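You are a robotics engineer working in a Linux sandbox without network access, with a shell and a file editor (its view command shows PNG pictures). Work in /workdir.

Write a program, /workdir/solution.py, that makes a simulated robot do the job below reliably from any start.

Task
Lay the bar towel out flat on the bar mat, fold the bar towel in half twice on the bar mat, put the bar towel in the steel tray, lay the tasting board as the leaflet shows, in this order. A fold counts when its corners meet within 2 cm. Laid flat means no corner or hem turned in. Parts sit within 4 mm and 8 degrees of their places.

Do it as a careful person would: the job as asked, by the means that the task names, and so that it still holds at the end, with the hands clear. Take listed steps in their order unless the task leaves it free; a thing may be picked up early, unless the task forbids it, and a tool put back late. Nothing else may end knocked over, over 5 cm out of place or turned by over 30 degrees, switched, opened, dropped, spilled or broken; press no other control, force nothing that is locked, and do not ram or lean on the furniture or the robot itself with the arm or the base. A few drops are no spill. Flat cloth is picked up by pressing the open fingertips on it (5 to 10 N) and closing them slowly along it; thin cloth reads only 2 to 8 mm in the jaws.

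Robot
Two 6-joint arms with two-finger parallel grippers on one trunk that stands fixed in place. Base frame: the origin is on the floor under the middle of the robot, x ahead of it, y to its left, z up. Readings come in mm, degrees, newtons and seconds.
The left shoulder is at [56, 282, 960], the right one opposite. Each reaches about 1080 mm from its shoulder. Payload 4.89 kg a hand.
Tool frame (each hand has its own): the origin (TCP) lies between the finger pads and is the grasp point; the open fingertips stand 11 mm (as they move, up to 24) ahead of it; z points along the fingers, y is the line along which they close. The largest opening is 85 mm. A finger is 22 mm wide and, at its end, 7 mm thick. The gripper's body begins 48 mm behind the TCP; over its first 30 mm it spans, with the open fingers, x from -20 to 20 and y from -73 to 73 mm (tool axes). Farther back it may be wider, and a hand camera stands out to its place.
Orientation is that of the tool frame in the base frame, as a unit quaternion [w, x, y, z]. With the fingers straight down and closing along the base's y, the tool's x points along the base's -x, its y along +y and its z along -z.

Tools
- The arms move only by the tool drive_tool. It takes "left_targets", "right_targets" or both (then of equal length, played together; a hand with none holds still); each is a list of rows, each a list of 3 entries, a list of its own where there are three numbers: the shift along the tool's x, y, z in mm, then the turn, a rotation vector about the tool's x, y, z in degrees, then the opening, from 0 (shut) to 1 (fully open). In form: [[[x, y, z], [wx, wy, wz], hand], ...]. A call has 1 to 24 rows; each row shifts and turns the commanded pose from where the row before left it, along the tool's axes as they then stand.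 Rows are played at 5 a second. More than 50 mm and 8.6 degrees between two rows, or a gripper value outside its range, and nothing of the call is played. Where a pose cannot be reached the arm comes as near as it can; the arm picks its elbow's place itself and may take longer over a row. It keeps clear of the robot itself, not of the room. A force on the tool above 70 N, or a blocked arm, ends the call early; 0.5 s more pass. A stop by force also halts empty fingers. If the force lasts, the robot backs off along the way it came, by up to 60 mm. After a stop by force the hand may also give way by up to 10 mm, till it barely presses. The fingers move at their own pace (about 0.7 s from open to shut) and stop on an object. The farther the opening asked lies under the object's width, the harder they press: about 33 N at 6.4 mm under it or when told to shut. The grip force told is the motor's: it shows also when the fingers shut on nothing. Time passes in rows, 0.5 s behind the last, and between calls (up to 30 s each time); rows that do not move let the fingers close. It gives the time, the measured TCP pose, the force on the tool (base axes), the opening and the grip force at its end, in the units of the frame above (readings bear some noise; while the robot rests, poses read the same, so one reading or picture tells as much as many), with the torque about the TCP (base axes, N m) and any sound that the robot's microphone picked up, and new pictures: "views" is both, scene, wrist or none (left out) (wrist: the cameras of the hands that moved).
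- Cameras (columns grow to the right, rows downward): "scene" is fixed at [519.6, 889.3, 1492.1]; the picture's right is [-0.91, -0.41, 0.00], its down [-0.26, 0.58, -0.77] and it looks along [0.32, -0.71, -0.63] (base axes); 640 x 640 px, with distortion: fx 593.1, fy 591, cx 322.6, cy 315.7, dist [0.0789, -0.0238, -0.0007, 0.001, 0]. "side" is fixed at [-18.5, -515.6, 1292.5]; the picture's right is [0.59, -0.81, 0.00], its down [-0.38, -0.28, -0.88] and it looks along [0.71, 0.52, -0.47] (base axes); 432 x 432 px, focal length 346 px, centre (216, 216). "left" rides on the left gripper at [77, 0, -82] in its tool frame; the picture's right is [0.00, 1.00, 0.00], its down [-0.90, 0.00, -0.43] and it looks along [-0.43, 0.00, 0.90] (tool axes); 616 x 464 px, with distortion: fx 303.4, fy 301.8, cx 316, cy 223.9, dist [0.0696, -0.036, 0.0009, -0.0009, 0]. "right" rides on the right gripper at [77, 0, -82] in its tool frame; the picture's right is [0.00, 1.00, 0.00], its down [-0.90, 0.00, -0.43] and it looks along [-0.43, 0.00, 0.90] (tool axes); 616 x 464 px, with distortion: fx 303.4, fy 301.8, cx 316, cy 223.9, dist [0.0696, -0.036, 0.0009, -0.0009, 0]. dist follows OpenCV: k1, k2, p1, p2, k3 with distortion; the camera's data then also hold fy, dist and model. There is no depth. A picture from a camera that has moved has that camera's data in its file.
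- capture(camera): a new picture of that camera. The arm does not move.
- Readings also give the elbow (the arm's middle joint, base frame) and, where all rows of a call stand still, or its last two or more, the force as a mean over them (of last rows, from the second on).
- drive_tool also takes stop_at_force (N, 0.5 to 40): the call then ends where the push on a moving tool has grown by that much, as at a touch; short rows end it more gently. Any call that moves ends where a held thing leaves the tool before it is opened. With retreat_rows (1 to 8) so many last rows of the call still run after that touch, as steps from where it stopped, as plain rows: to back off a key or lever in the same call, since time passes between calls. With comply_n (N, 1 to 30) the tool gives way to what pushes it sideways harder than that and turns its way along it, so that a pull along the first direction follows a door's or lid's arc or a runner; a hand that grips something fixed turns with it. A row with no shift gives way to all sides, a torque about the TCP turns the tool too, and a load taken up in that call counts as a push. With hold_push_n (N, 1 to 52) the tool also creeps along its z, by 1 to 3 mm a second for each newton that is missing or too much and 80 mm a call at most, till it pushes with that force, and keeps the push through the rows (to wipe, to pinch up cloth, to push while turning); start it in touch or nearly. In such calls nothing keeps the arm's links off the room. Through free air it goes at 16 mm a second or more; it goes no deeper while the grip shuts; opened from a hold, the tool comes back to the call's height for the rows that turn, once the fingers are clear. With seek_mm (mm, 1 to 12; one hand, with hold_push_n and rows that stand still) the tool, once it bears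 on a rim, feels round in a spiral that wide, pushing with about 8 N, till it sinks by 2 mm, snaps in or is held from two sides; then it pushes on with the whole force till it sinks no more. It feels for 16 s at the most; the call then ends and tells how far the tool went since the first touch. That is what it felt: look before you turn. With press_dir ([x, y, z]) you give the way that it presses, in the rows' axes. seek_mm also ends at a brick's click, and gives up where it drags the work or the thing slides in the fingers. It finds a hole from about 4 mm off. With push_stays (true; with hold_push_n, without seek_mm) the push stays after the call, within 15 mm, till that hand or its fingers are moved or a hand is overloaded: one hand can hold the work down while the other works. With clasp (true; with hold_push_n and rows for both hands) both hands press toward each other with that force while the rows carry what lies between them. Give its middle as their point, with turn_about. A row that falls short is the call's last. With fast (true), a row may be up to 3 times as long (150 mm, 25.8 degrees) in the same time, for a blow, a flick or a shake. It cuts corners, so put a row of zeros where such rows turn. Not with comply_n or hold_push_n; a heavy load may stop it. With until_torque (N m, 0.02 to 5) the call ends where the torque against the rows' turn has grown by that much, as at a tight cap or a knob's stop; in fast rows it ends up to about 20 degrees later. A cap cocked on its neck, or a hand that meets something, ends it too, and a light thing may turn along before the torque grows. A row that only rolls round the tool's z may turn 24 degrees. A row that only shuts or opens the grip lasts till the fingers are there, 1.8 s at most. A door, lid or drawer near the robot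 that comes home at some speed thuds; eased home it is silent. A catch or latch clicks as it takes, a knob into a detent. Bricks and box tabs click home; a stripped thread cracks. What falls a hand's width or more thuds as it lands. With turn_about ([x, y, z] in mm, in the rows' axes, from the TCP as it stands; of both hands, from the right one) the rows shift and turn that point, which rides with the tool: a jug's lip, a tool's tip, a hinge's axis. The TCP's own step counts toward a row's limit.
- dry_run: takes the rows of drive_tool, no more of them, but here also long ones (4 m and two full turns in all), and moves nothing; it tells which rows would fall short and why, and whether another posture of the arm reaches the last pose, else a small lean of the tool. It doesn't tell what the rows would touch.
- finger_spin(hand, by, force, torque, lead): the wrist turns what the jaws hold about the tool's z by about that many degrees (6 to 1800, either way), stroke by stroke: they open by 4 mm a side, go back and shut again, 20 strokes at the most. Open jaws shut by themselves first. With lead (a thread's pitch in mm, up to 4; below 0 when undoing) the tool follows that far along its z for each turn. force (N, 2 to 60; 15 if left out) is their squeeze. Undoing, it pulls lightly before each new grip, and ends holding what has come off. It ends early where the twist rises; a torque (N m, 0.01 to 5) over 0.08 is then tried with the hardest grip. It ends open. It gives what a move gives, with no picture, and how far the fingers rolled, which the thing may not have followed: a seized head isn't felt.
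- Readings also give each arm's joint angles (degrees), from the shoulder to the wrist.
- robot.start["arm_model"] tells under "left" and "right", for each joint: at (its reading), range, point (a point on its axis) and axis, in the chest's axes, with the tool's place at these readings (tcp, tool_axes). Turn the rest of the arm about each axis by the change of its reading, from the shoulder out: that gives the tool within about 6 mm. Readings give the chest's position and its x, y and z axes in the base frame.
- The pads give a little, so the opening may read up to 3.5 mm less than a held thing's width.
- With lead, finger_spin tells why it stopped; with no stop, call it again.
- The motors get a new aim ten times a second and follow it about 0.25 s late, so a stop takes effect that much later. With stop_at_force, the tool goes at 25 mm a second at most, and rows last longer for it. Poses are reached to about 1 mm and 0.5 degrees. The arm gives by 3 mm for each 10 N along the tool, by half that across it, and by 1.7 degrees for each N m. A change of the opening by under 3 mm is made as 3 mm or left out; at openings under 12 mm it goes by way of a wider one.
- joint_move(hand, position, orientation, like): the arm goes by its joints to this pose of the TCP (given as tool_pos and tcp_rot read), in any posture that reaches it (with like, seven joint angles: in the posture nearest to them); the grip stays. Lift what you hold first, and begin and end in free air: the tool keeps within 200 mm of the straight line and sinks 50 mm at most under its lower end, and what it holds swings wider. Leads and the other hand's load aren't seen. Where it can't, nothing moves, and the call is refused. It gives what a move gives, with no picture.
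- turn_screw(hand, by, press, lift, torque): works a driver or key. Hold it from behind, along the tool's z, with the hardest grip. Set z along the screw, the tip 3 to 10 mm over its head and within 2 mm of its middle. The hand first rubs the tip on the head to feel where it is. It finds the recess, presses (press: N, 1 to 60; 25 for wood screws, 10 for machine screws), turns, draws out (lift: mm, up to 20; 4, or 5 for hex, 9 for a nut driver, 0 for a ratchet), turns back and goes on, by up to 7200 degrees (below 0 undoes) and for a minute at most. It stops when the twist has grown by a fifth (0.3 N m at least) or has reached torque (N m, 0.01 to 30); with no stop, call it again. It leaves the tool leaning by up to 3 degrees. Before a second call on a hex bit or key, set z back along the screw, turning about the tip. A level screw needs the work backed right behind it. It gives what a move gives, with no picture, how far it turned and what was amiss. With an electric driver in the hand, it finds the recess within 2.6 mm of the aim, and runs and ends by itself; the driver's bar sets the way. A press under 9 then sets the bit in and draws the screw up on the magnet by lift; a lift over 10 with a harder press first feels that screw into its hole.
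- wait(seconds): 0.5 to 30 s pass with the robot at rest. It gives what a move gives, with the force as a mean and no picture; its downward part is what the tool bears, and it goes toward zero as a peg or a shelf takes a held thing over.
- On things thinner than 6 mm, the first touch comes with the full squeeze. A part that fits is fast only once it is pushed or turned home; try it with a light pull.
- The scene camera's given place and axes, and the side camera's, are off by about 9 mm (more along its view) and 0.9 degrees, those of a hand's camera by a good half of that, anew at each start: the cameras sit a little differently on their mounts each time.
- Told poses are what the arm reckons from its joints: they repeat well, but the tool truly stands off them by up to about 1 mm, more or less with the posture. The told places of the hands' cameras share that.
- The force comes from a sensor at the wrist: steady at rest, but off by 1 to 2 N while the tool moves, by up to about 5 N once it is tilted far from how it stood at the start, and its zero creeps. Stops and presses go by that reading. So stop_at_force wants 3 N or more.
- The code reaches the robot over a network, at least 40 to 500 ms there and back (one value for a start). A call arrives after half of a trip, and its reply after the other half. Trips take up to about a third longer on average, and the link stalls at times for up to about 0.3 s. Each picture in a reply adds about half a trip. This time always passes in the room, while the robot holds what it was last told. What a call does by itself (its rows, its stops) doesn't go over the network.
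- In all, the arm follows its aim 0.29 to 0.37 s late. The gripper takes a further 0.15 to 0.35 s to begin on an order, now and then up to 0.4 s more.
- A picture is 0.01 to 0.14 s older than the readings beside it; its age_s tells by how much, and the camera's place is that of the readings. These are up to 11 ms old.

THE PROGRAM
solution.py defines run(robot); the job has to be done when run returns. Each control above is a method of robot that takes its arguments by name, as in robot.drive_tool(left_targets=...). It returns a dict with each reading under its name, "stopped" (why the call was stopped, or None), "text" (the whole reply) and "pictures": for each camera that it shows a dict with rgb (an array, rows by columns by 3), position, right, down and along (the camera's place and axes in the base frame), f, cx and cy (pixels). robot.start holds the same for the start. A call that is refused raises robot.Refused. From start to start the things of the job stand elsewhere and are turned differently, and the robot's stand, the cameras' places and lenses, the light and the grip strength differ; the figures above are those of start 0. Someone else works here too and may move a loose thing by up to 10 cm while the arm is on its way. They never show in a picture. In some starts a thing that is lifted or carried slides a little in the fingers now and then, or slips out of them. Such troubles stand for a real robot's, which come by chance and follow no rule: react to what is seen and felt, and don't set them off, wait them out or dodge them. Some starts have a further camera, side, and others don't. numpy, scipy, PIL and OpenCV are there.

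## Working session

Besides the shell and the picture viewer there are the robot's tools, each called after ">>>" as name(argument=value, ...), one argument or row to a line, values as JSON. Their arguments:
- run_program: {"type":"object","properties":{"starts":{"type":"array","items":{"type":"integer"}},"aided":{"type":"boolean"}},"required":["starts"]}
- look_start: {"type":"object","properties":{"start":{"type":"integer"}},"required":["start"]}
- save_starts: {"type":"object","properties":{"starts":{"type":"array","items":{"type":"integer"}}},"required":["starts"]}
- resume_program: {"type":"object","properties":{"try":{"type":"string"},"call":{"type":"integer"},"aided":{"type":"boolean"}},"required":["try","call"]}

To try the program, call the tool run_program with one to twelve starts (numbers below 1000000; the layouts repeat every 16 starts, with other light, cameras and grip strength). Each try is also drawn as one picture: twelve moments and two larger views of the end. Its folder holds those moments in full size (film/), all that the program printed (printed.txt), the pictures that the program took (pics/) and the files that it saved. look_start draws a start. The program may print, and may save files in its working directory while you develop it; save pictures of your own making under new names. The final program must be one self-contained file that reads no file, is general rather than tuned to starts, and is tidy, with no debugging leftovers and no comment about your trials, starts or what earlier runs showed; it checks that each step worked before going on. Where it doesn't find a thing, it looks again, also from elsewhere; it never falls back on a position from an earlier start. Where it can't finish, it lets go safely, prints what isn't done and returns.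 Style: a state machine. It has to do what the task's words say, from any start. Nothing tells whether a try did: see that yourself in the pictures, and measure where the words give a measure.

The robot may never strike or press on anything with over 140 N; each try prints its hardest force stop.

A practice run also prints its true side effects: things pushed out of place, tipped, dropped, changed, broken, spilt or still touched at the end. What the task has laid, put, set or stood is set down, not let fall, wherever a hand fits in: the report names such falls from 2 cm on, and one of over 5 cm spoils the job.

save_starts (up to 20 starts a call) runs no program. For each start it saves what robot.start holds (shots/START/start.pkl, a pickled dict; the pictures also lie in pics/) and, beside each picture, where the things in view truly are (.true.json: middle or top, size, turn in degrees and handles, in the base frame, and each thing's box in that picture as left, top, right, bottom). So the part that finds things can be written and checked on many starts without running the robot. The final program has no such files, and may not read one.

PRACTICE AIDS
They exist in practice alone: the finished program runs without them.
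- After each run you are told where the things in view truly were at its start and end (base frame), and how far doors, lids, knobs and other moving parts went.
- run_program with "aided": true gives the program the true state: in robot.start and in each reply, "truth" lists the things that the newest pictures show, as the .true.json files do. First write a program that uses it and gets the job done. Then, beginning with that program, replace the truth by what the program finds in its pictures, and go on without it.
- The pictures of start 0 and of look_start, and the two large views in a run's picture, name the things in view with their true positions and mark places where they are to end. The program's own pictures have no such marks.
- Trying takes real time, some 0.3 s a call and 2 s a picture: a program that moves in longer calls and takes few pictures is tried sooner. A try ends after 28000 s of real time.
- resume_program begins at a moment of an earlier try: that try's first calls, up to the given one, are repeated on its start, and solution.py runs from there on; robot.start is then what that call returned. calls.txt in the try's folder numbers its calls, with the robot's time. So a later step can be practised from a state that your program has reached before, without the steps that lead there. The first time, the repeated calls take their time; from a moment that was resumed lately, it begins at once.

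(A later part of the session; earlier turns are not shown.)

```bash
cd /workdir; cat solution.py; ls src dev runs | head -150; wc -l src/*.py
```

```text
import sys
sys.path.insert(0,'/workdir/dev')
from harness import *
def run(robot):
    spy,arms,mat=resumed(robot,'/workdir/runs/031_start88/cal.pkl')
    w=Folding(arms,mat); w.table_edge=-210.
    peek=main.snapshot=peeker(spy); sn=snapper(spy,w)
    PAR.update(D=24,deep=30,tilt4=58,slide=30,fwd=8,lift=36,tilt5=38,mid=24,sp=10,fwd2=12,lift2=48)
    box=sn('fold2')
    log(w.stow(box,Box(vec(725,-375),0,vec(184,234),744))); sn('tray',True)
dev:
__pycache__
base.py
build.py
data.py
ex.py
fake.py
harness.py
last.sh
main.py
mont.py
pick.py
queue.txt
see.sh
sum.py
t_cal.py
t_col.py
t_pair.py
t_plan.py
t_tow.py
vis.py
xlay.py

runs:
002_start0
003_start10
003_start13
003_start14
003_start4
004_start16
004_start17
004_start18
004_start19
004_start20
004_start21
004_start22
004_start23
005_start24
005_start25
005_start26
005_start27
005_start28
005_start29
005_start30
005_start31
005_start32
005_start33
006_start30
007_start30
008_start30
009_start48
009_start49
009_start50
009_start51
009_start52
009_start53
009_start54
009_start55
009_start56
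009_start57
010_start60
010_start61
010_start62
010_start63
010_start64
010_start65
010_start66
010_start67
010_start68
010_start69
010_start70
010_start71
011_start65
012_start65
013_start65
014_start65
015_start65
016_start65
017_start65
018_start65
019_start65
020_start65
021_start65
022_start65
023_start65
024_start65
025_start65
026_start65
027_start65
028_start65
029_start65
030_start72
030_start73
030_start74
030_start75
030_start76
030_start77
030_start78
030_start79
030_start80
030_start81
030_start82
030_start83
031_start84
031_start85
031_start86
031_start87
031_start88
031_start89
031_start90
031_start91
031_start92
031_start93
031_start94
031_start95
032_start88
033_start88
034_start88
035_start88
036_start88
037_start88
038_start88
039_start88
040_start88
041_start88

src:
a_geometry.py
b_camera.py
c_arms.py
d_towel_sight.py
e_survey.py
f_towel_work.py
g_flatten.py
h_fold.py
z_dev.py
  114 src/a_geometry.py
  199 src/b_camera.py
  166 src/c_arms.py
   98 src/d_towel_sight.py
   57 src/e_survey.py
  141 src/f_towel_work.py
  206 src/g_flatten.py
  153 src/h_fold.py
    3 src/z_dev.py
 1137 total
```

```bash
cd /workdir; cat src/a_geometry.py src/b_camera.py src/c_arms.py
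```

```text
"""Lay a bar towel flat, fold it twice, put it in the tray, then lay the tasting board.

Everything is found with the two hand cameras. Lengths are mm, angles degrees, forces N.
"""
import itertools
import math
from dataclasses import dataclass, replace
from functools import cached_property

import cv2
import numpy as np
from scipy.ndimage import gaussian_filter1d
from scipy.optimize import least_squares
from scipy.spatial.transform import Rotation

HANDS = ("left", "right")
SIDE = {"left": 1, "right": -1}
OTHER = {"left": "right", "right": "left"}


class Trouble(Exception):
    """A step cannot be finished."""


# ---------------------------------------------------------------- geometry

def vec(*parts):
    return np.hstack(parts).astype(float)


def length(v):
    return float(np.linalg.norm(v))


def unit(v):
    return np.asarray(v, float) / max(length(v), 1e-9)


def heading(v):
    return math.degrees(math.atan2(v[1], v[0]))


def toward(angle):
    return vec(math.cos(math.radians(angle)), math.sin(math.radians(angle)))


def left_of(v):
    return vec(-v[1], v[0])


def wrap(angle, period=360):
    return (angle + period / 2) % period - period / 2


def turn(axis, angle):
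    return Rotation.from_rotvec(unit(axis) * math.radians(angle)).as_matrix()


def hand_axes(yaw=0.0, lean=0.0, way=None):
    """Tool axes for fingers that point down, leaning toward the heading `way`.

    At yaw 0 they close along the base's y and the camera looks ahead; it also leans that way by default.
    """
    ahead = toward(yaw if way is None else way)
    return turn((ahead[1], -ahead[0], 0), lean) @ turn((0, 0, 1), yaw) @ np.diag([-1.0, 1.0, -1.0])


@dataclass
class Box:
    """A level rectangle: its middle, the heading of its first side, both sides, its height."""
    middle: np.ndarray
    angle: float
    size: np.ndarray
    z: float = 0.0

    @property
    def axes(self):
        return np.array([toward(self.angle), toward(self.angle + 90)])

    def local(self, points):
        return (np.asarray(points)[..., :2] - self.middle) @ self.axes.T

    def world(self, points):
        return self.middle + np.asarray(points, float) @ self.axes

    def corners(self):
        return self.world(np.array([[1, 1], [-1, 1], [-1, -1], [1, -1]]) * self.size / 2)

    def outside(self, points):
        """How far the points lie outside; below zero inside."""
        return (np.abs(self.local(points)) - self.size / 2).max(-1)


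def fit_box(points, tolerance=3.0):
    """The rectangle that most of an outline follows, with the share of the outline that does."""
    centre = np.median(points, axis=0)
    best = (-1, None)
    for angle in np.arange(-45, 45, 1.0):
        box = Box(centre, angle, np.zeros(2))
        local = box.local(points)
        votes, limits = 0, []
        for axis, sign in itertools.product((0, 1), (1, -1)):
            counts = np.bincount(np.maximum(sign * local[:, axis], 0).astype(int), minlength=12)
            counts = gaussian_filter1d(np.r_[0, counts[1:]].astype(float), tolerance / 2, mode="constant")
            votes += counts.max()
            limits.append(sign * (counts.argmax() + 0.5))
        if votes > best[0]:
            high, low = vec(limits[0::2]), vec(limits[1::2])
            best = (votes, vec(box.world((high + low) / 2), angle, high - low))
    fit = least_squares(lambda q: Box(q[:2], q[2], q[3:]).outside(points), best[1],
                        loss="cauchy", f_scale=tolerance / 2)
    return Box(fit.x[:2], fit.x[2], fit.x[3:]), float(np.mean(np.abs(fit.fun) < tolerance))


# ---------------------------------------------------------------- pictures

FINGER_ROW = 0.585      # share of a hand picture's height below which the fingers may hide things


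class View:
    """A hand camera's picture.

    `mount` is the shift and turn by which the camera sits off its told place; `balance` undoes its colour cast.
    """

    def __init__(self, picture, mount=None, balance=1.0):
        mount = np.zeros(6) if mount is None else mount
        told = np.array([picture["right"], picture["down"], picture["along"]], float)
        self.picture, self.balance = picture, balance
        self.position = vec(picture["position"]) + mount[:3] @ told
        self.axes = Rotation.from_rotvec(np.radians(mount[3:])).as_matrix() @ told
        self.focal = vec(picture["f"], picture.get("fy", picture["f"]))
        self.centre = vec(picture["cx"], picture["cy"])
        self.dist = vec(picture.get("dist", np.zeros(5)))

    @cached_property
    def rgb(self):
        return (np.asarray(self.picture["rgb"]) * self.balance).astype(np.float32)

    def project(self, points):
        q = (np.asarray(points, float) - self.position) @ self.axes.T
        depth = np.maximum(q[..., 2], 1e-3)
        x, y = q[..., 0] / depth, q[..., 1] / depth
        r2 = np.minimum(x * x + y * y, 2.2)
        k1, k2, p1, p2, k3 = self.dist
        gain = 1 + r2 * (k1 + r2 * (k2 + r2 * k3))
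        bent = np.stack([x * gain + 2 * p1 * x * y + p2 * (r2 + 2 * x * x),
                         y * gain + 2 * p2 * x * y + p1 * (r2 + 2 * y * y)], -1)
        return bent * self.focal + self.centre

    def rays(self, pixels):
        plain = (np.asarray(pixels, float).reshape(-1, 1, 2) - self.centre) / self.focal
        plain = cv2.undistortPoints(plain, np.eye(3), self.dist).reshape(-1, 2)
        return np.c_[plain, np.ones(len(plain))] @ self.axes

    def on_level(self, pixels, z):
        """Where the pixels' rays meet the height z."""
        rays = self.rays(pixels)
        return self.position[:2] + rays[:, :2] * ((z - self.position[2]) / rays[:, 2:])

    def sees(self, pixels, margin=3):
        """Whether the pixels lie in the picture and clear of the open fingers."""
        rows, columns = self.rgb.shape[:2]
        u, v = pixels[..., 0], pixels[..., 1]
        between = (np.abs(u - self.centre[0]) < 0.11 * columns) & (v < 0.85 * rows)
        return (u > margin) & (u < columns - margin) & (v > margin) & ((v < FINGER_ROW * rows) | between)

    def sample(self, points, image=None):
        """The picture's values at points of the room (rows by columns by 3), and which of them it sees."""
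        pixels = self.project(points).astype(np.float32)
        image = self.rgb if image is None else image
        return cv2.remap(image, pixels[..., 0], pixels[..., 1], cv2.INTER_LINEAR), self.sees(pixels)


def at_height(points, z):
    points = np.asarray(points, float)
    return np.concatenate([points, np.broadcast_to(z, points.shape[:-1])[..., None]], -1)


class Plan:
    """What a view shows of a level, drawn to scale: columns along the base's x, rows along its y."""

    def __init__(self, view, middle, reach, z, step=1.0):
        self.origin, self.step = vec(middle) - reach, step
        x, y = (np.arange(0, 2 * r, step) for r in np.broadcast_to(reach, 2))
        self.points = self.origin + np.stack(np.meshgrid(x, y), -1)
        self.rgb, self.seen = view.sample(at_height(self.points, z))

    def at(self, image, points):
        """Values of an image of this plan at points of the level."""
        cells = ((np.asarray(points) - self.origin) / self.step).astype(np.float32)
        flat = cells.reshape(-1, 1, 2) if cells.ndim < 3 else cells
        values = cv2.remap(image.astype(np.float32), flat[..., 0], flat[..., 1], cv2.INTER_LINEAR)
        return values.reshape(cells.shape[:-1] + image.shape[2:])

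    def outline(self, mask):
        """The outline of the mask's largest part, counter-clockwise, or None."""
        contours, _ = cv2.findContours(mask.astype(np.uint8), cv2.RETR_EXTERNAL, cv2.CHAIN_APPROX_NONE)
        if not contours:
            return None
        contour = max(contours, key=cv2.contourArea)
        points = self.origin + contour[:, 0] * self.step
        return points if cv2.contourArea(contour, oriented=True) > 0 else points[::-1]


def blur(image, sigma):
    return cv2.GaussianBlur(image.astype(np.float32), (0, 0), sigma)


def disc(radius):
    return cv2.getStructuringElement(cv2.MORPH_ELLIPSE, (2 * int(radius) + 1,) * 2)


def opened(mask, radius):
    return cv2.morphologyEx(mask.astype(np.uint8), cv2.MORPH_OPEN, disc(radius)) > 0


def warmth(rgb):
    """Near zero on grey things and about 0.7 on the wood, in light or shade."""
    return np.log((rgb[..., 0] + 4.0) / (rgb[..., 2] + 4.0))


def greenness(rgb):
    """Near one on the towel; near zero or below on other things."""
    red, green, blue = np.moveaxis(np.log(rgb + 2.0), -1, 0)
    return np.minimum((green - red) / 0.5, np.minimum(green - blue, 0.8 - (green - blue)) / 0.33)


# ---------------------------------------------------------------- the mat, and the cameras' mounts

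def find_mat(view, z):
    """The large, dark, plain grey rectangle that a view shows at about the height z."""
    plan = Plan(view, view.on_level([view.centre * (1, 0.65)], z)[0], 420, z, step=2.0)
    rgb = blur(plan.rgb, 1.2)
    warm, light = warmth(rgb), np.log(rgb.sum(-1) + 10)
    busy = blur(np.abs(light - blur(light, 3)), 3) > 0.035
    plain = plan.seen & (warm < 0.33) & (greenness(rgb) < 0.4) & ~busy
    depth = cv2.distanceTransform(np.pad(plain, 1).astype(np.uint8), cv2.DIST_L2, 5)[1:-1, 1:-1]
    if depth.max() * plan.step < 50:
        return None
    core = depth > 0.7 * depth.max()
    seed = plan.points[np.unravel_index(depth.argmax(), depth.shape)]
    wood = warm > np.median(warm[core]) + 0.25
    spokes = np.array([toward(a) for a in np.arange(0, 360, 0.5)])
    points = seed + spokes[:, None] * np.arange(30, 420.0)[:, None]
    hits = plan.at(wood & plan.seen, points) > 0.5
    rim = points[np.arange(len(spokes)), hits.argmax(1)][hits.any(1)]
    if len(rim) < 200:
        return None
    mat, share = fit_box(rim, 4.0)
    mat.z = z
    return mat if share > 0.5 and mat.size.min() > 200 else None


def mat_edge_pixels(view, mat, reach):
    """Pixels at which the mat's top gives way to the wood, each with the side that it belongs to."""
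    offsets = np.arange(-reach - 4, reach + 4.01, 0.25)
    pixels, sides = [], []
    for axis, sign in itertools.product((0, 1), (1, -1)):
        if sign * mat.local(view.position)[axis] > mat.size[axis] / 2 + 40:
            continue
        along = np.arange(-mat.size[1 - axis] / 2 + 15, mat.size[1 - axis] / 2 - 15, 5.0)
        local = np.zeros((len(along), len(offsets), 2))
        local[..., axis] = sign * (mat.size[axis] / 2 + offsets)
        local[..., 1 - axis] = along[:, None]
        points = at_height(mat.world(local), mat.z)
        colours, seen = view.sample(points)
        profile = gaussian_filter1d(warmth(colours), 2, axis=1)
        inner, outer = profile[:, :10].mean(1), profile[:, -10:].mean(1)
        good = seen.all(1) & (outer - inner > 0.25) & (outer - inner < 1.1) & (inner < 0.35)
        share = np.clip((profile - inner[:, None]) / np.maximum(outer - inner, 0.1)[:, None], 0, 1)
        edge = np.clip((1 - np.clip(2 * share - 0.5, 0, 1)).sum(1), 0, len(offsets) - 1)
        found = points[:, 0] + (points[:, 1] - points[:, 0]) * (edge[:, None] - 0.5)
        pixels += list(view.project(found[good]))
        sides += [(axis, sign)] * int(good.sum())
    return np.array(pixels).reshape(-1, 2), np.array(sides, int).reshape(-1, 2)


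def colour_balance(view, mat):
    """The gains that make the mat neutral grey in this camera."""
    colours, seen = view.sample(at_height(mat.world(np.mgrid[-20:21, -20:21].T / 45 * mat.size), mat.z))
    grey = np.median(colours[seen & (greenness(colours) < 0.3)], 0)
    return grey.mean() / grey


def calibrate(pictures, mat, touched):
    """Fit the mat's place and both cameras' mounts so that all (hand, picture) pairs agree on its edges.

    The mat's height is fitted too, unless it has been `touched`.
    """
    def unpack(q):
        return {"left": q[:6], "right": q[6:12]}, Box(q[12:14], q[14], q[15:17], mat.z if touched else q[17])

    def misfit(q, edges):
        mounts, box = unpack(q)
        parts = [q[:12] / np.tile([5, 5, 8, 0.5, 0.5, 0.5], 2), (q[17:] - mat.z) / 100]
        for (hand, picture), (pixels, sides) in zip(pictures, edges):
            if len(pixels):
                view = View(picture, mounts[hand])
                points = view.on_level(pixels, box.z)
                off = sides[:, 1] * box.local(points)[np.arange(len(sides)), sides[:, 0]] - box.size[sides[:, 0]] / 2
                parts.append(off * 300 / np.linalg.norm(at_height(points, box.z) - view.position, axis=1))
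        return np.concatenate(parts)

    q = vec(np.zeros(12), mat.middle, mat.angle, mat.size, mat.z)
    for reach, scale in ((30, 5.0), (12, 2.0), (4, 1.0), (3, 0.7)):
        mounts, box = unpack(q)
        edges = [mat_edge_pixels(View(picture, mounts[hand]), box, reach) for hand, picture in pictures]
        fit = least_squares(misfit, q, args=(edges,), loss="soft_l1", f_scale=scale, x_scale="jac", max_nfev=25)
        q = fit.x
    return *unpack(q), float(np.median(np.abs(fit.fun[13:]))) if len(fit.fun) > 300 else math.inf


# ---------------------------------------------------------------- arms

TIP = 24.0              # the shut fingertips stand this far ahead of the TCP
WIDEST = 85.0
FINGER_WIDTH = 22.0
WRIST = 266.0           # the wrist lies this far behind the fingertips
UPPER_ARM, FOREARM, WRIST_OFFSET, WRIST_LINK = 425.0, 392.0, 134.0, 100.0
WRIST_BEND = 267.0      # the most that the wrist bends up from the forearm, with a margin
ROWS_A_CALL = 24


def tip_retreat(gap):
    """How far the fingertips draw back as the grip opens."""
    return 13 * (gap / WIDEST) ** 2


@dataclass
class To:
    """A waypoint for a hand's fingertips; what is left out stays as it is."""
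    tip: np.ndarray = None
    axes: np.ndarray = None
    gap: float = None
    by: tuple = (0, 0, 0)
    rows: int = 1
    step: float = 45.0


class Arms:
    def __init__(self, robot):
        self.robot = robot
        self.reply = robot.start
        self.gap = {hand: min(robot.start[hand + "_opening"], WIDEST) for hand in HANDS}
        self.mounts = {hand: np.zeros(6) for hand in HANDS}
        self.balance = {hand: 1.0 for hand in HANDS}
        chest, chest_axes = vec(robot.start["chest position"]), np.array(robot.start["chest axes"])
        self.shoulder = {}
        for hand in HANDS:
            joints = chest + np.array(robot.start["arm_model"][hand]["point"]) @ chest_axes
            self.shoulder[hand] = vec(joints[0, :2], joints[1, 2])

    def axes(self, hand):
        w, x, y, z = self.reply[hand + "_tcp_rot"]
        return Rotation.from_quat([x, y, z, w]).as_matrix()

    def tip(self, hand):
        return vec(self.reply[hand + "_tool_pos"]) + TIP * self.axes(hand)[:, 2]

    def opening(self, hand):
        return self.reply[hand + "_opening"]

    def force(self, hand):
        return vec(self.reply[hand + "_ft_force"])

    def holds(self, hand):
        return self.gap[hand] < self.opening(hand) - 0.6

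    def wrist(self, hand, tip, axes):
        """The wrist's place, the axis of its bend, and the level line square to the arm that points inward."""
        place = vec(tip) - WRIST * axes[:, 2]
        span = (place - self.shoulder[hand])[:2]
        skew = math.degrees(math.asin(min(WRIST_OFFSET / length(span), 1)))
        inward = vec(toward(heading(span) + SIDE[hand] * (skew - 90)), 0)
        return place, SIDE[hand] * unit(np.cross(inward, axes[:, 2])), inward

    def roll(self, hand, tip, axes):
        """How far the last joint is turned from the middle of its range."""
        bend = self.wrist(hand, tip, axes)[1] @ axes
        return -heading((-bend[0], bend[1]))

    def links(self, hand, tip, axes):
        """Balls (middles, radii) that cover the arm and its hand in this pose, or None if it is out of reach."""
        shoulder, up = self.shoulder[hand], vec(0, 0, 1)
        wrist, bend, inward = self.wrist(hand, tip, axes)
        knuckle = wrist - WRIST_LINK * bend
        end = knuckle - WRIST_OFFSET * inward
        distance = length(end - shoulder)
        if distance > UPPER_ARM + FOREARM - 8 or length((wrist - shoulder)[:2]) < 2 * WRIST_OFFSET:
            return None
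        along = (distance ** 2 + UPPER_ARM ** 2 - FOREARM ** 2) / (2 * distance)
        line = (end - shoulder) / distance
        elbow = shoulder + along * line + math.sqrt(UPPER_ARM ** 2 - along ** 2) * unit(up - line * line[2])
        outward = SIDE[hand] * np.cross(up, inward)
        forearm = heading(((end - elbow)[2], (end - elbow) @ outward)) % 360
        if forearm + heading((bend @ outward, bend[2])) > WRIST_BEND:
            return None
        palm = vec(tip) - 85 * axes[:, 2]
        parts = [(shoulder + WRIST_OFFSET * inward, elbow + WRIST_OFFSET * inward, 65), (elbow, end, 50),
                 (end, knuckle, 55), (knuckle, wrist, 55), (wrist - 25 * axes[:, 2], palm - 40 * axes[:, 2], 52),
                 (palm - 45 * axes[:, 1], palm + 45 * axes[:, 1], 28), (palm, vec(tip), 22),
                 (palm - 30 * axes[:, 2], palm - 30 * axes[:, 2] + 80 * axes[:, 0], 32)]
        return (np.vstack([np.linspace(a, b, 8) for a, b, _ in parts]), np.repeat([r for _, _, r in parts], 8))

    def reaches(self, hand, tip, axes):
        return self.links(hand, tip, axes) is not None

    def clearance(self, poses):
        """The room left between the two arms at {hand: (tip, axes)}; far below zero if one is out of reach."""
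        left, right = (self.links(hand, *poses.get(hand, (self.tip(hand), self.axes(hand)))) for hand in HANDS)
        if left is None or right is None:
            return -1000.0
        return float((np.linalg.norm(left[0][:, None] - right[0], axis=2) - left[1][:, None] - right[1]).min())

    def leaning(self, hand, tip, yaw=0.0, least=0.0):
        """Axes at this yaw that lean just enough to reach the tip, with both fingertips level; or None."""
        outward = toward(yaw) @ (vec(tip) - self.shoulder[hand])[:2]
        for lean in np.arange(least, 36, 3.0):
            axes = hand_axes(yaw, math.copysign(lean, outward))
            if self.reaches(hand, tip, axes):
                return axes
        return None

    def rows_for(self, paths):
        """The rows that take each hand through its waypoints, all hands in step, and the TCP's place after each."""
        state = {hand: (self.tip(hand), self.axes(hand), self.gap[hand]) for hand in paths}
        rows, places = {hand: [] for hand in paths}, {hand: [] for hand in paths}
        for waypoints in itertools.zip_longest(*paths.values(), fillvalue=To()):
            count, legs = 1, {}
            for hand, goal in zip(paths, waypoints):
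                tip, axes, gap = state[hand]
                state[hand] = ((tip if goal.tip is None else vec(goal.tip)) + goal.by,
                               axes if goal.axes is None else goal.axes, gap if goal.gap is None else goal.gap)
                shift = state[hand][0] - tip - TIP * (state[hand][1] - axes)[:, 2]
                spin = Rotation.from_matrix(axes.T @ state[hand][1]).as_rotvec(degrees=True)
                roll = self.roll(hand, *state[hand][:2]) - self.roll(hand, tip, axes)
                if abs(roll) > 120 and length(spin) > 120 and roll * (axes @ spin)[2] < 0:
                    spin *= 1 - 360 / length(spin)
                legs[hand] = (tip - TIP * axes[:, 2], axes, gap, shift, spin)
                count = max(count, goal.rows, math.ceil(length(shift) / goal.step), math.ceil(length(spin) / 8.4))
            for (hand, (place, axes, gap, shift, spin)), i in itertools.product(legs.items(), range(count)):
                now = axes @ Rotation.from_rotvec(spin * i / count, degrees=True).as_matrix()
                opening = (gap + (state[hand][2] - gap) * (i + 1) / count) / WIDEST
                rows[hand].append([(shift @ now / count).tolist(), (spin / count).tolist(),
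                                   float(np.clip(opening, 0, 1))])
                places[hand].append(place + shift * (i + 1) / count)
        return rows, places

    def move(self, paths, look=False, **options):
        """Play {hand: waypoints}. True unless the move was stopped or fell short."""
        rows, places = self.rows_for({hand: [way] if isinstance(way, To) else way for hand, way in paths.items()})
        total = len(next(iter(rows.values())))
        for first in range(0, total, ROWS_A_CALL):
            last = min(first + ROWS_A_CALL, total)
            part = {hand + "_targets": rows[hand][first:last] for hand in rows}
            self.reply = self.robot.drive_tool(views="wrist" if look and last == total else "none", **part, **options)
            for hand in rows:
                self.gap[hand] = rows[hand][last - 1][2] * WIDEST
            off = max(length(self.reply[hand + "_tool_pos"] - places[hand][last - 1]) for hand in rows)
            if self.reply["stopped"] or (off > 10 and "hold_push_n" not in options):
                return False
        return True

    def picture(self, hand):
        shown = self.reply.get("pictures") or {}
        return shown[hand] if hand in shown else self.robot.capture(camera=hand)["pictures"][hand]

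    def view(self, hand):
        return View(self.picture(hand), self.mounts[hand], self.balance[hand])

    def look(self, poses):
        """Take empty hands to {hand: (tip, axes)}, open them and give their views."""
        for _ in range(3):
            if self.move({hand: [To(tip, axes, WIDEST), To()] for hand, (tip, axes) in poses.items()}, look=True):
                break
        return [self.view(hand) for hand in poses]
```

```bash
cd /workdir; cat src/d_towel_sight.py src/e_survey.py src/f_towel_work.py
```

```text
# ---------------------------------------------------------------- seeing the towel

TOWEL_SIZE = vec(337, 256)


@dataclass
class Corner:
    """A point of the towel's outline at which it turns outward."""
    point: np.ndarray       # where the two sides meet
    tip: np.ndarray         # the nearest point of the cloth
    sides: tuple            # the directions of the two sides, away from it
    index: int              # its place on the outline
    clean: float            # from 0 to 1: how much it looks like a bare, square corner of one layer


class Towel:
    """The towel seen from above: the green that all views agree on."""

    def __init__(self, views, middle, reach, z):
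        plans = [Plan(view, middle, reach, z) for view in views]
        self.plan = plans[0]
        greens = [plan.rgb[..., 1] - (plan.rgb[..., 0] + plan.rgb[..., 2]) / 2 for plan in plans]
        agreed, seen = np.ones(self.plan.seen.shape, bool), np.zeros(self.plan.seen.shape, bool)
        for plan, green in zip(plans, greens):
            surely = opened(greenness(blur(plan.rgb, 1.5)) > 0.55, 4)
            level = blur(green * surely, 5) / np.maximum(blur(surely, 5), 1e-3)
            near = cv2.dilate(surely.astype(np.uint8), disc(8)) > 0
            agreed &= (near & (blur(green, 0.7) > 0.45 * level) & (greenness(blur(plan.rgb, 0.7)) > 0.1)) | surely | ~plan.seen
            seen |= plan.seen
        outline = self.plan.outline(opened(agreed & seen, 1))
        self.found = outline is not None and cv2.contourArea(outline.astype(np.float32)) > 3000
        if not self.found:
            return
        self.mask = cv2.fillPoly(np.zeros(seen.shape, np.uint8), [(outline - self.plan.origin).round().astype(int)], 1)
        self.area = float(self.mask.sum())
        self.middle = self.plan.points[self.mask > 0].mean(0)
        self.whole = not (cv2.dilate(np.pad(self.mask, 1), disc(2)) > 0)[~np.pad(seen, 1)].any()
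        self.depth = cv2.distanceTransform(self.mask, cv2.DIST_L2, 5)
        slopes = [np.hypot(*np.gradient(blur(np.log(plan.rgb[..., 1] + 8), 2))) * plan.seen for plan in plans]
        self.creases = np.max(slopes, 0) * (self.depth > 6)
        self.outline = self.resampled(outline)
        self.corners = self.find_corners()

    @staticmethod
    def resampled(outline):
        """The outline, smoothed, with a point every millimetre."""
        ring = gaussian_filter1d(outline, 1.2, axis=0, mode="wrap")
        ring = np.vstack([ring, ring[:1]])
        run = vec(0, np.cumsum(np.linalg.norm(np.diff(ring, axis=0), axis=1)))
        return np.column_stack([np.interp(np.arange(run[-1]), run, ring[:, axis]) for axis in (0, 1)])

    def find_corners(self):
        ring = self.outline
        before, after = ring - np.roll(ring, 24, 0), np.roll(ring, -24, 0) - ring
        bend = wrap(np.degrees(np.arctan2(after[:, 1], after[:, 0]) - np.arctan2(before[:, 1], before[:, 0])))
        bend = gaussian_filter1d(bend, 2, mode="wrap")
        peaks = (bend > 38) & (bend >= np.max([np.roll(bend, k) for k in range(-22, 23)], 0))
        return [self.corner_at(i) for i in np.flatnonzero(peaks)]

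    def corner_at(self, index):
        lines, crooked = [], 0.0
        for way in (1, -1):
            side = self.outline.take(index + way * np.arange(16, 60), 0, mode="wrap")
            direction = np.linalg.svd(side - side.mean(0))[2][0]
            direction *= np.sign(direction @ (side[-1] - side[0]))
            lines.append((side.mean(0), direction))
            crooked = max(crooked, float(np.std((side - side.mean(0)) @ left_of(direction))))
        (a, u), (b, v) = lines
        angle = (heading(v) - heading(u)) % 360
        tip = point = self.outline[index]
        if 45 < angle < 135:
            meeting = a + u * np.linalg.solve(np.column_stack([u, -v]), b - a)[0]
            if length(meeting - tip) < 25:
                point = meeting
                tip = self.outline[np.linalg.norm(self.outline - point, axis=1).argmin()]
        near = (np.linalg.norm(self.plan.points - tip, axis=2) < 55) & (self.depth > 6)
        creased = np.percentile(self.creases[near], 95) if near.any() else 1.0
        flaws = vec((angle - 90) / 18, crooked / 1.5, length(point - tip) / 9, creased / 0.022)
        return Corner(point, tip, (u, v), index, float(np.exp(-flaws @ flaws / 2)))

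    def edge_end(self, corner, way):
        """Where the straight edge ends that leaves a corner counter-clockwise (way 1) or clockwise (-1)."""
        run = self.outline.take(corner.index + way * np.arange(10, TOWEL_SIZE[0] + 30, dtype=int), 0, mode="wrap")
        run = run - corner.point
        count = 30
        while count < len(run) and np.abs(run[10:count] @ left_of(unit(run[count]))).max() < 4 + count / 40:
            count += 1
        end = corner.point + run[count - 1]
        other = min(self.corners, key=lambda other: length(other.tip - end))
        if other is not corner and length(other.tip - end) < 30:
            return other.point, other.clean
        return corner.point + run[max(count - 30, 0)], 0.0

    def inside(self, points):
        """How far within the outline the points lie."""
        return self.plan.at(self.depth, points)


# ---------------------------------------------------------------- the survey

def over_mat(mat, ahead, left, up):
    return vec(mat.world((ahead, left)), mat.z + up)


def survey(arms):
    """Find the mat, feel its height and set both hand cameras right by its edges."""
    height = arms.shoulder["left"][2]
    mat = None
    for ahead, aside, lean in ((700, 140, 0), (620, 140, 15), (650, 330, 5)):
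        views = arms.look({hand: (vec(ahead, SIDE[hand] * aside, height + 140), hand_axes(0, lean)) for hand in HANDS})
        mat = mat_from_pair(views)
        if mat:
            break
    else:
        raise Trouble("the bar mat was not found")

    pictures = [(hand, view.picture) for hand, view in zip(HANDS, views)]
    for ahead, aside, up, yaw, lean in ((-110, 150, 230, 0, 20), (-20, 150, 240, 70, 0), (-20, 150, 220, -70, 0)):
        views = arms.look({hand: (over_mat(mat, ahead, SIDE[hand] * aside, up), hand_axes(mat.angle + yaw, lean))
                           for hand in HANDS})
        pictures += [(hand, view.picture) for hand, view in zip(HANDS, views)]
    arms.mounts, mat, misfit = calibrate(pictures, mat, touched=False)
    if misfit > 1.0:
        raise Trouble("the pictures of the bar mat do not agree")
    arms.balance = {hand: colour_balance(View(picture, arms.mounts[hand]), mat) for hand, picture in pictures[:2]}

    spots = {hand: over_mat(mat, -90, SIDE[hand] * 110, 0) for hand in HANDS}
    arms.move({hand: [To(spots[hand] + (0, 0, 110), hand_axes(mat.angle), 0), To(spots[hand] + (0, 0, 14))]
               for hand in HANDS})
    for _ in range(4):
        arms.move({hand: To(rows=8) for hand in HANDS}, hold_push_n=5)
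        if all(arms.force(hand)[2] > 3.5 for hand in HANDS):
            mat.z = min(arms.tip(hand)[2] for hand in HANDS)
            arms.mounts, mat, _ = calibrate(pictures, mat, touched=True)
            break
    arms.move({hand: To(by=(0, 0, 120)) for hand in HANDS})
    return mat


def mat_from_pair(views):
    """The mat, with its height from the shift between two views; or None."""
    z = views[0].position[2] - 450
    mats = [find_mat(view, z) for view in views]
    if not all(mats):
        return None
    base = (views[0].position - views[1].position)[:2]
    scale = 1 / (1 - (mats[0].middle - mats[1].middle) @ base / (base @ base))
    middle = np.mean([view.position[:2] + (mat.middle - view.position[:2]) * scale
                      for view, mat in zip(views, mats)], 0)
    if np.abs(mats[0].size / mats[1].size - 1).max() > 0.12 or not 0.6 < scale < 1.5:
        return None
    return Box(middle, (mats[0].angle + mats[1].angle) / 2, (mats[0].size + mats[1].size) / 2 * scale,
               views[0].position[2] - 450 * scale)


# ---------------------------------------------------------------- cloth in two hands

PAR = dict(brush=16, over=0, phi=22, inset=24, gap1=27, in1=40, pleat=12, inf=40, upf=5, adv=0, ret=5, oh=24, upl=6, tiltf=72, D=40, ins=44, ts=(6, 9), fs=6)
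ROOM = 12.0             # the least room between the two arms


@dataclass
class Stance:
    """Both hands side by side, closing along the heading `angle`.

    `up` is the fingertips' height over the mat. The hands lean apart by `splay` and point ahead by `tilt`.
    Their cameras are on the outer sides, unless they are turned inward by a `flip` of 180.
    """
    middle: np.ndarray
    angle: float
    span: float
    up: float = 0.0
    splay: tuple = (4.0, 4.0)
    tilt: float = 0.0
    flip: tuple = (0, 0)

    def but(self, ahead=0.0, **changes):
        changed = replace(self, **changes)
        return replace(changed, middle=changed.middle + ahead * toward(changed.angle))

    def blend(self, other, share):
        return Stance(*(np.add(np.multiply(a, 1 - share), np.multiply(b, share))
                        for a, b in zip(vars(self).values(), vars(other).values())))


class Hands:
    """Both hands at work on cloth."""

    def __init__(self, arms, mat):
        self.arms, self.mat = arms, mat
        self.flip = (0, 0)

    def poses(self, stance):
        line = toward(stance.angle + 90)
        return {hand: (vec(stance.middle + SIDE[hand] * line * stance.span / 2, self.mat.z + stance.up),
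                       turn(vec(-line, 0), stance.tilt)
                       @ hand_axes(stance.angle + SIDE[hand] * (flip - 90), lean, stance.angle - SIDE[hand] * 90))
                for hand, lean, flip in zip(HANDS, stance.splay, stance.flip)}

    def fits(self, stance):
        poses = self.poses(stance)
        yaws = (stance.angle + SIDE[hand] * (flip - 90) for hand, flip in zip(HANDS, stance.flip))
        rolls = (yaw + wrap(self.arms.roll(hand, *poses[hand]) - yaw) for hand, yaw in zip(HANDS, yaws))
        return max(map(abs, rolls)) < 170 and self.arms.clearance(poses) > ROOM

    def eased(self, stance, rise=0):
        """The stance with the least further lean at which it fits, or None.

        With a `rise` it keeps its tilt and also fits that much higher.
        """
        changes = itertools.product((0, 6, 12, 18, 24, -10, -16, -22, -30), repeat=2)
        changes = itertools.product(changes, (0,) if rise else (0, 10, 20, 30, 40, 50, -10, -20))
        for splay, tilt in sorted(changes, key=lambda change: length(vec(change[0], 0.8 * change[1]))):
            tried = stance.but(splay=tuple(np.add(stance.splay, splay)), tilt=stance.tilt + tilt)
            if self.fits(tried) and (not rise or self.fits(tried.but(up=tried.up + rise))):
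                return tried
        return None

    def at(self, stance, **pace):
        return {hand: To(tip, axes, **pace) for hand, (tip, axes) in self.poses(stance).items()}

    def near(self, stance, **pace):
        return self.at(self.eased(stance) or stance, **pace)

    def both(self, *stations, hands=HANDS, **options):
        """Move both hands through stations, each one waypoint for both or one for each."""
        return self.arms.move({hand: [station if isinstance(station, To) else station[hand] for station in stations]
                               for hand in hands}, **options)

    def one(self, hand, *stations, **options):
        return self.both(*stations, hands=[hand], **options)

    def carry(self, *stations):
        """True if the hands arrive and both still hold cloth."""
        return self.both(*stations) and all(self.arms.holds(hand) for hand in HANDS)

    def rise(self, hands=HANDS):
        for _ in range(2):
            if self.arms.move({hand: [To(by=(0, 0, 20), rows=2), To(by=(0, 0, 80))] for hand in hands}):
                return

    def clamp(self, hands=HANDS, lift=2):
        """Ease off the mat and shut the grips by stages, so that they follow the cloth as it gives. True if all hold."""
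        arms = self.arms
        arms.move({hand: [To(by=(0, 0, lift)), To(gap=7), To(gap=3.5), To(gap=0), To(rows=2)] for hand in hands})
        for _ in range(3):
            weak = [hand for hand in hands if arms.reply[hand + "_grip_force"] < 18 or arms.opening(hand) > 7]
            note('grip', *[arms.reply[hand + "_grip_force"] for hand in hands])
            if not weak:
                break
            arms.move({hand: [To(by=(0, 0, lift), gap=3.5), To(rows=2), To(gap=0), To(rows=2)] for hand in weak})
        return all(arms.holds(hand) for hand in hands)

    def pinch(self, stance, gap):
        """Press the open fingertips on the cloth and pinch up a pleat in each hand. True if both have one."""
        self.flip = stance.flip
        if not self.both(self.at(stance.but(up=80), gap=gap), To(), self.at(stance.but(up=6), step=25)):
            return False
        self.both(To(rows=3), To(gap=14, rows=5), hold_push_n=6)
        return self.clamp()

    def let_go(self, hands=HANDS):
        arms = self.arms
        arms.move({hand: [To(gap=22, by=(0, 0, 2), rows=2), To(rows=3), To(by=-35 * arms.axes(hand)[:, 2], rows=4),
                          To(by=(0, 0, 70))] for hand in hands})

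    def put_down(self):
        """After a slip: lower whatever the hands still hold to the mat, and let go."""
        arms, mat = self.arms, self.mat
        holding = [hand for hand in HANDS if arms.holds(hand)]
        if len(holding) == 2:
            span = min(length(arms.tip("left") - arms.tip("right")), 300)
            self.both(self.near(Stance(mat.world((-50, 0)), mat.angle, span, 10, flip=self.flip), step=30))
        elif holding:
            hand, other = holding[0], OTHER[holding[0]]
            arms.move({other: [To(by=(0, 0, 60)), To(over_mat(mat, -160, SIDE[other] * 330, 330), hand_axes(mat.angle))]})
            up = max(arms.tip(hand)[2] - mat.z, 120)
            arms.move({hand: [To(over_mat(mat, -30, -SIDE[hand] * 40, up), hand_axes(mat.angle)),
                              To(over_mat(mat, -30, SIDE[hand] * 130, 10), step=30)]})
        self.let_go(holding or HANDS)

    def see(self):
        """The towel on and around the mat, from both hands held high."""
        views = self.arms.look({hand: (over_mat(self.mat, -80, SIDE[hand] * 140, 370), hand_axes(self.mat.angle))
                                for hand in HANDS})
        return Towel(views, self.mat.middle, (300, 520), self.mat.z + 1)

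    def see_closely(self, hand, middle):
        """The towel around a place, from two sides with one hand."""
        views = []
        for aside in (60, -60):
            tip = vec(middle + (-130, aside), self.mat.z + 230)
            views += self.arms.look({hand: (tip, self.arms.leaning(hand, tip, least=12))})
        return Towel(views, middle, 260, self.mat.z)
```

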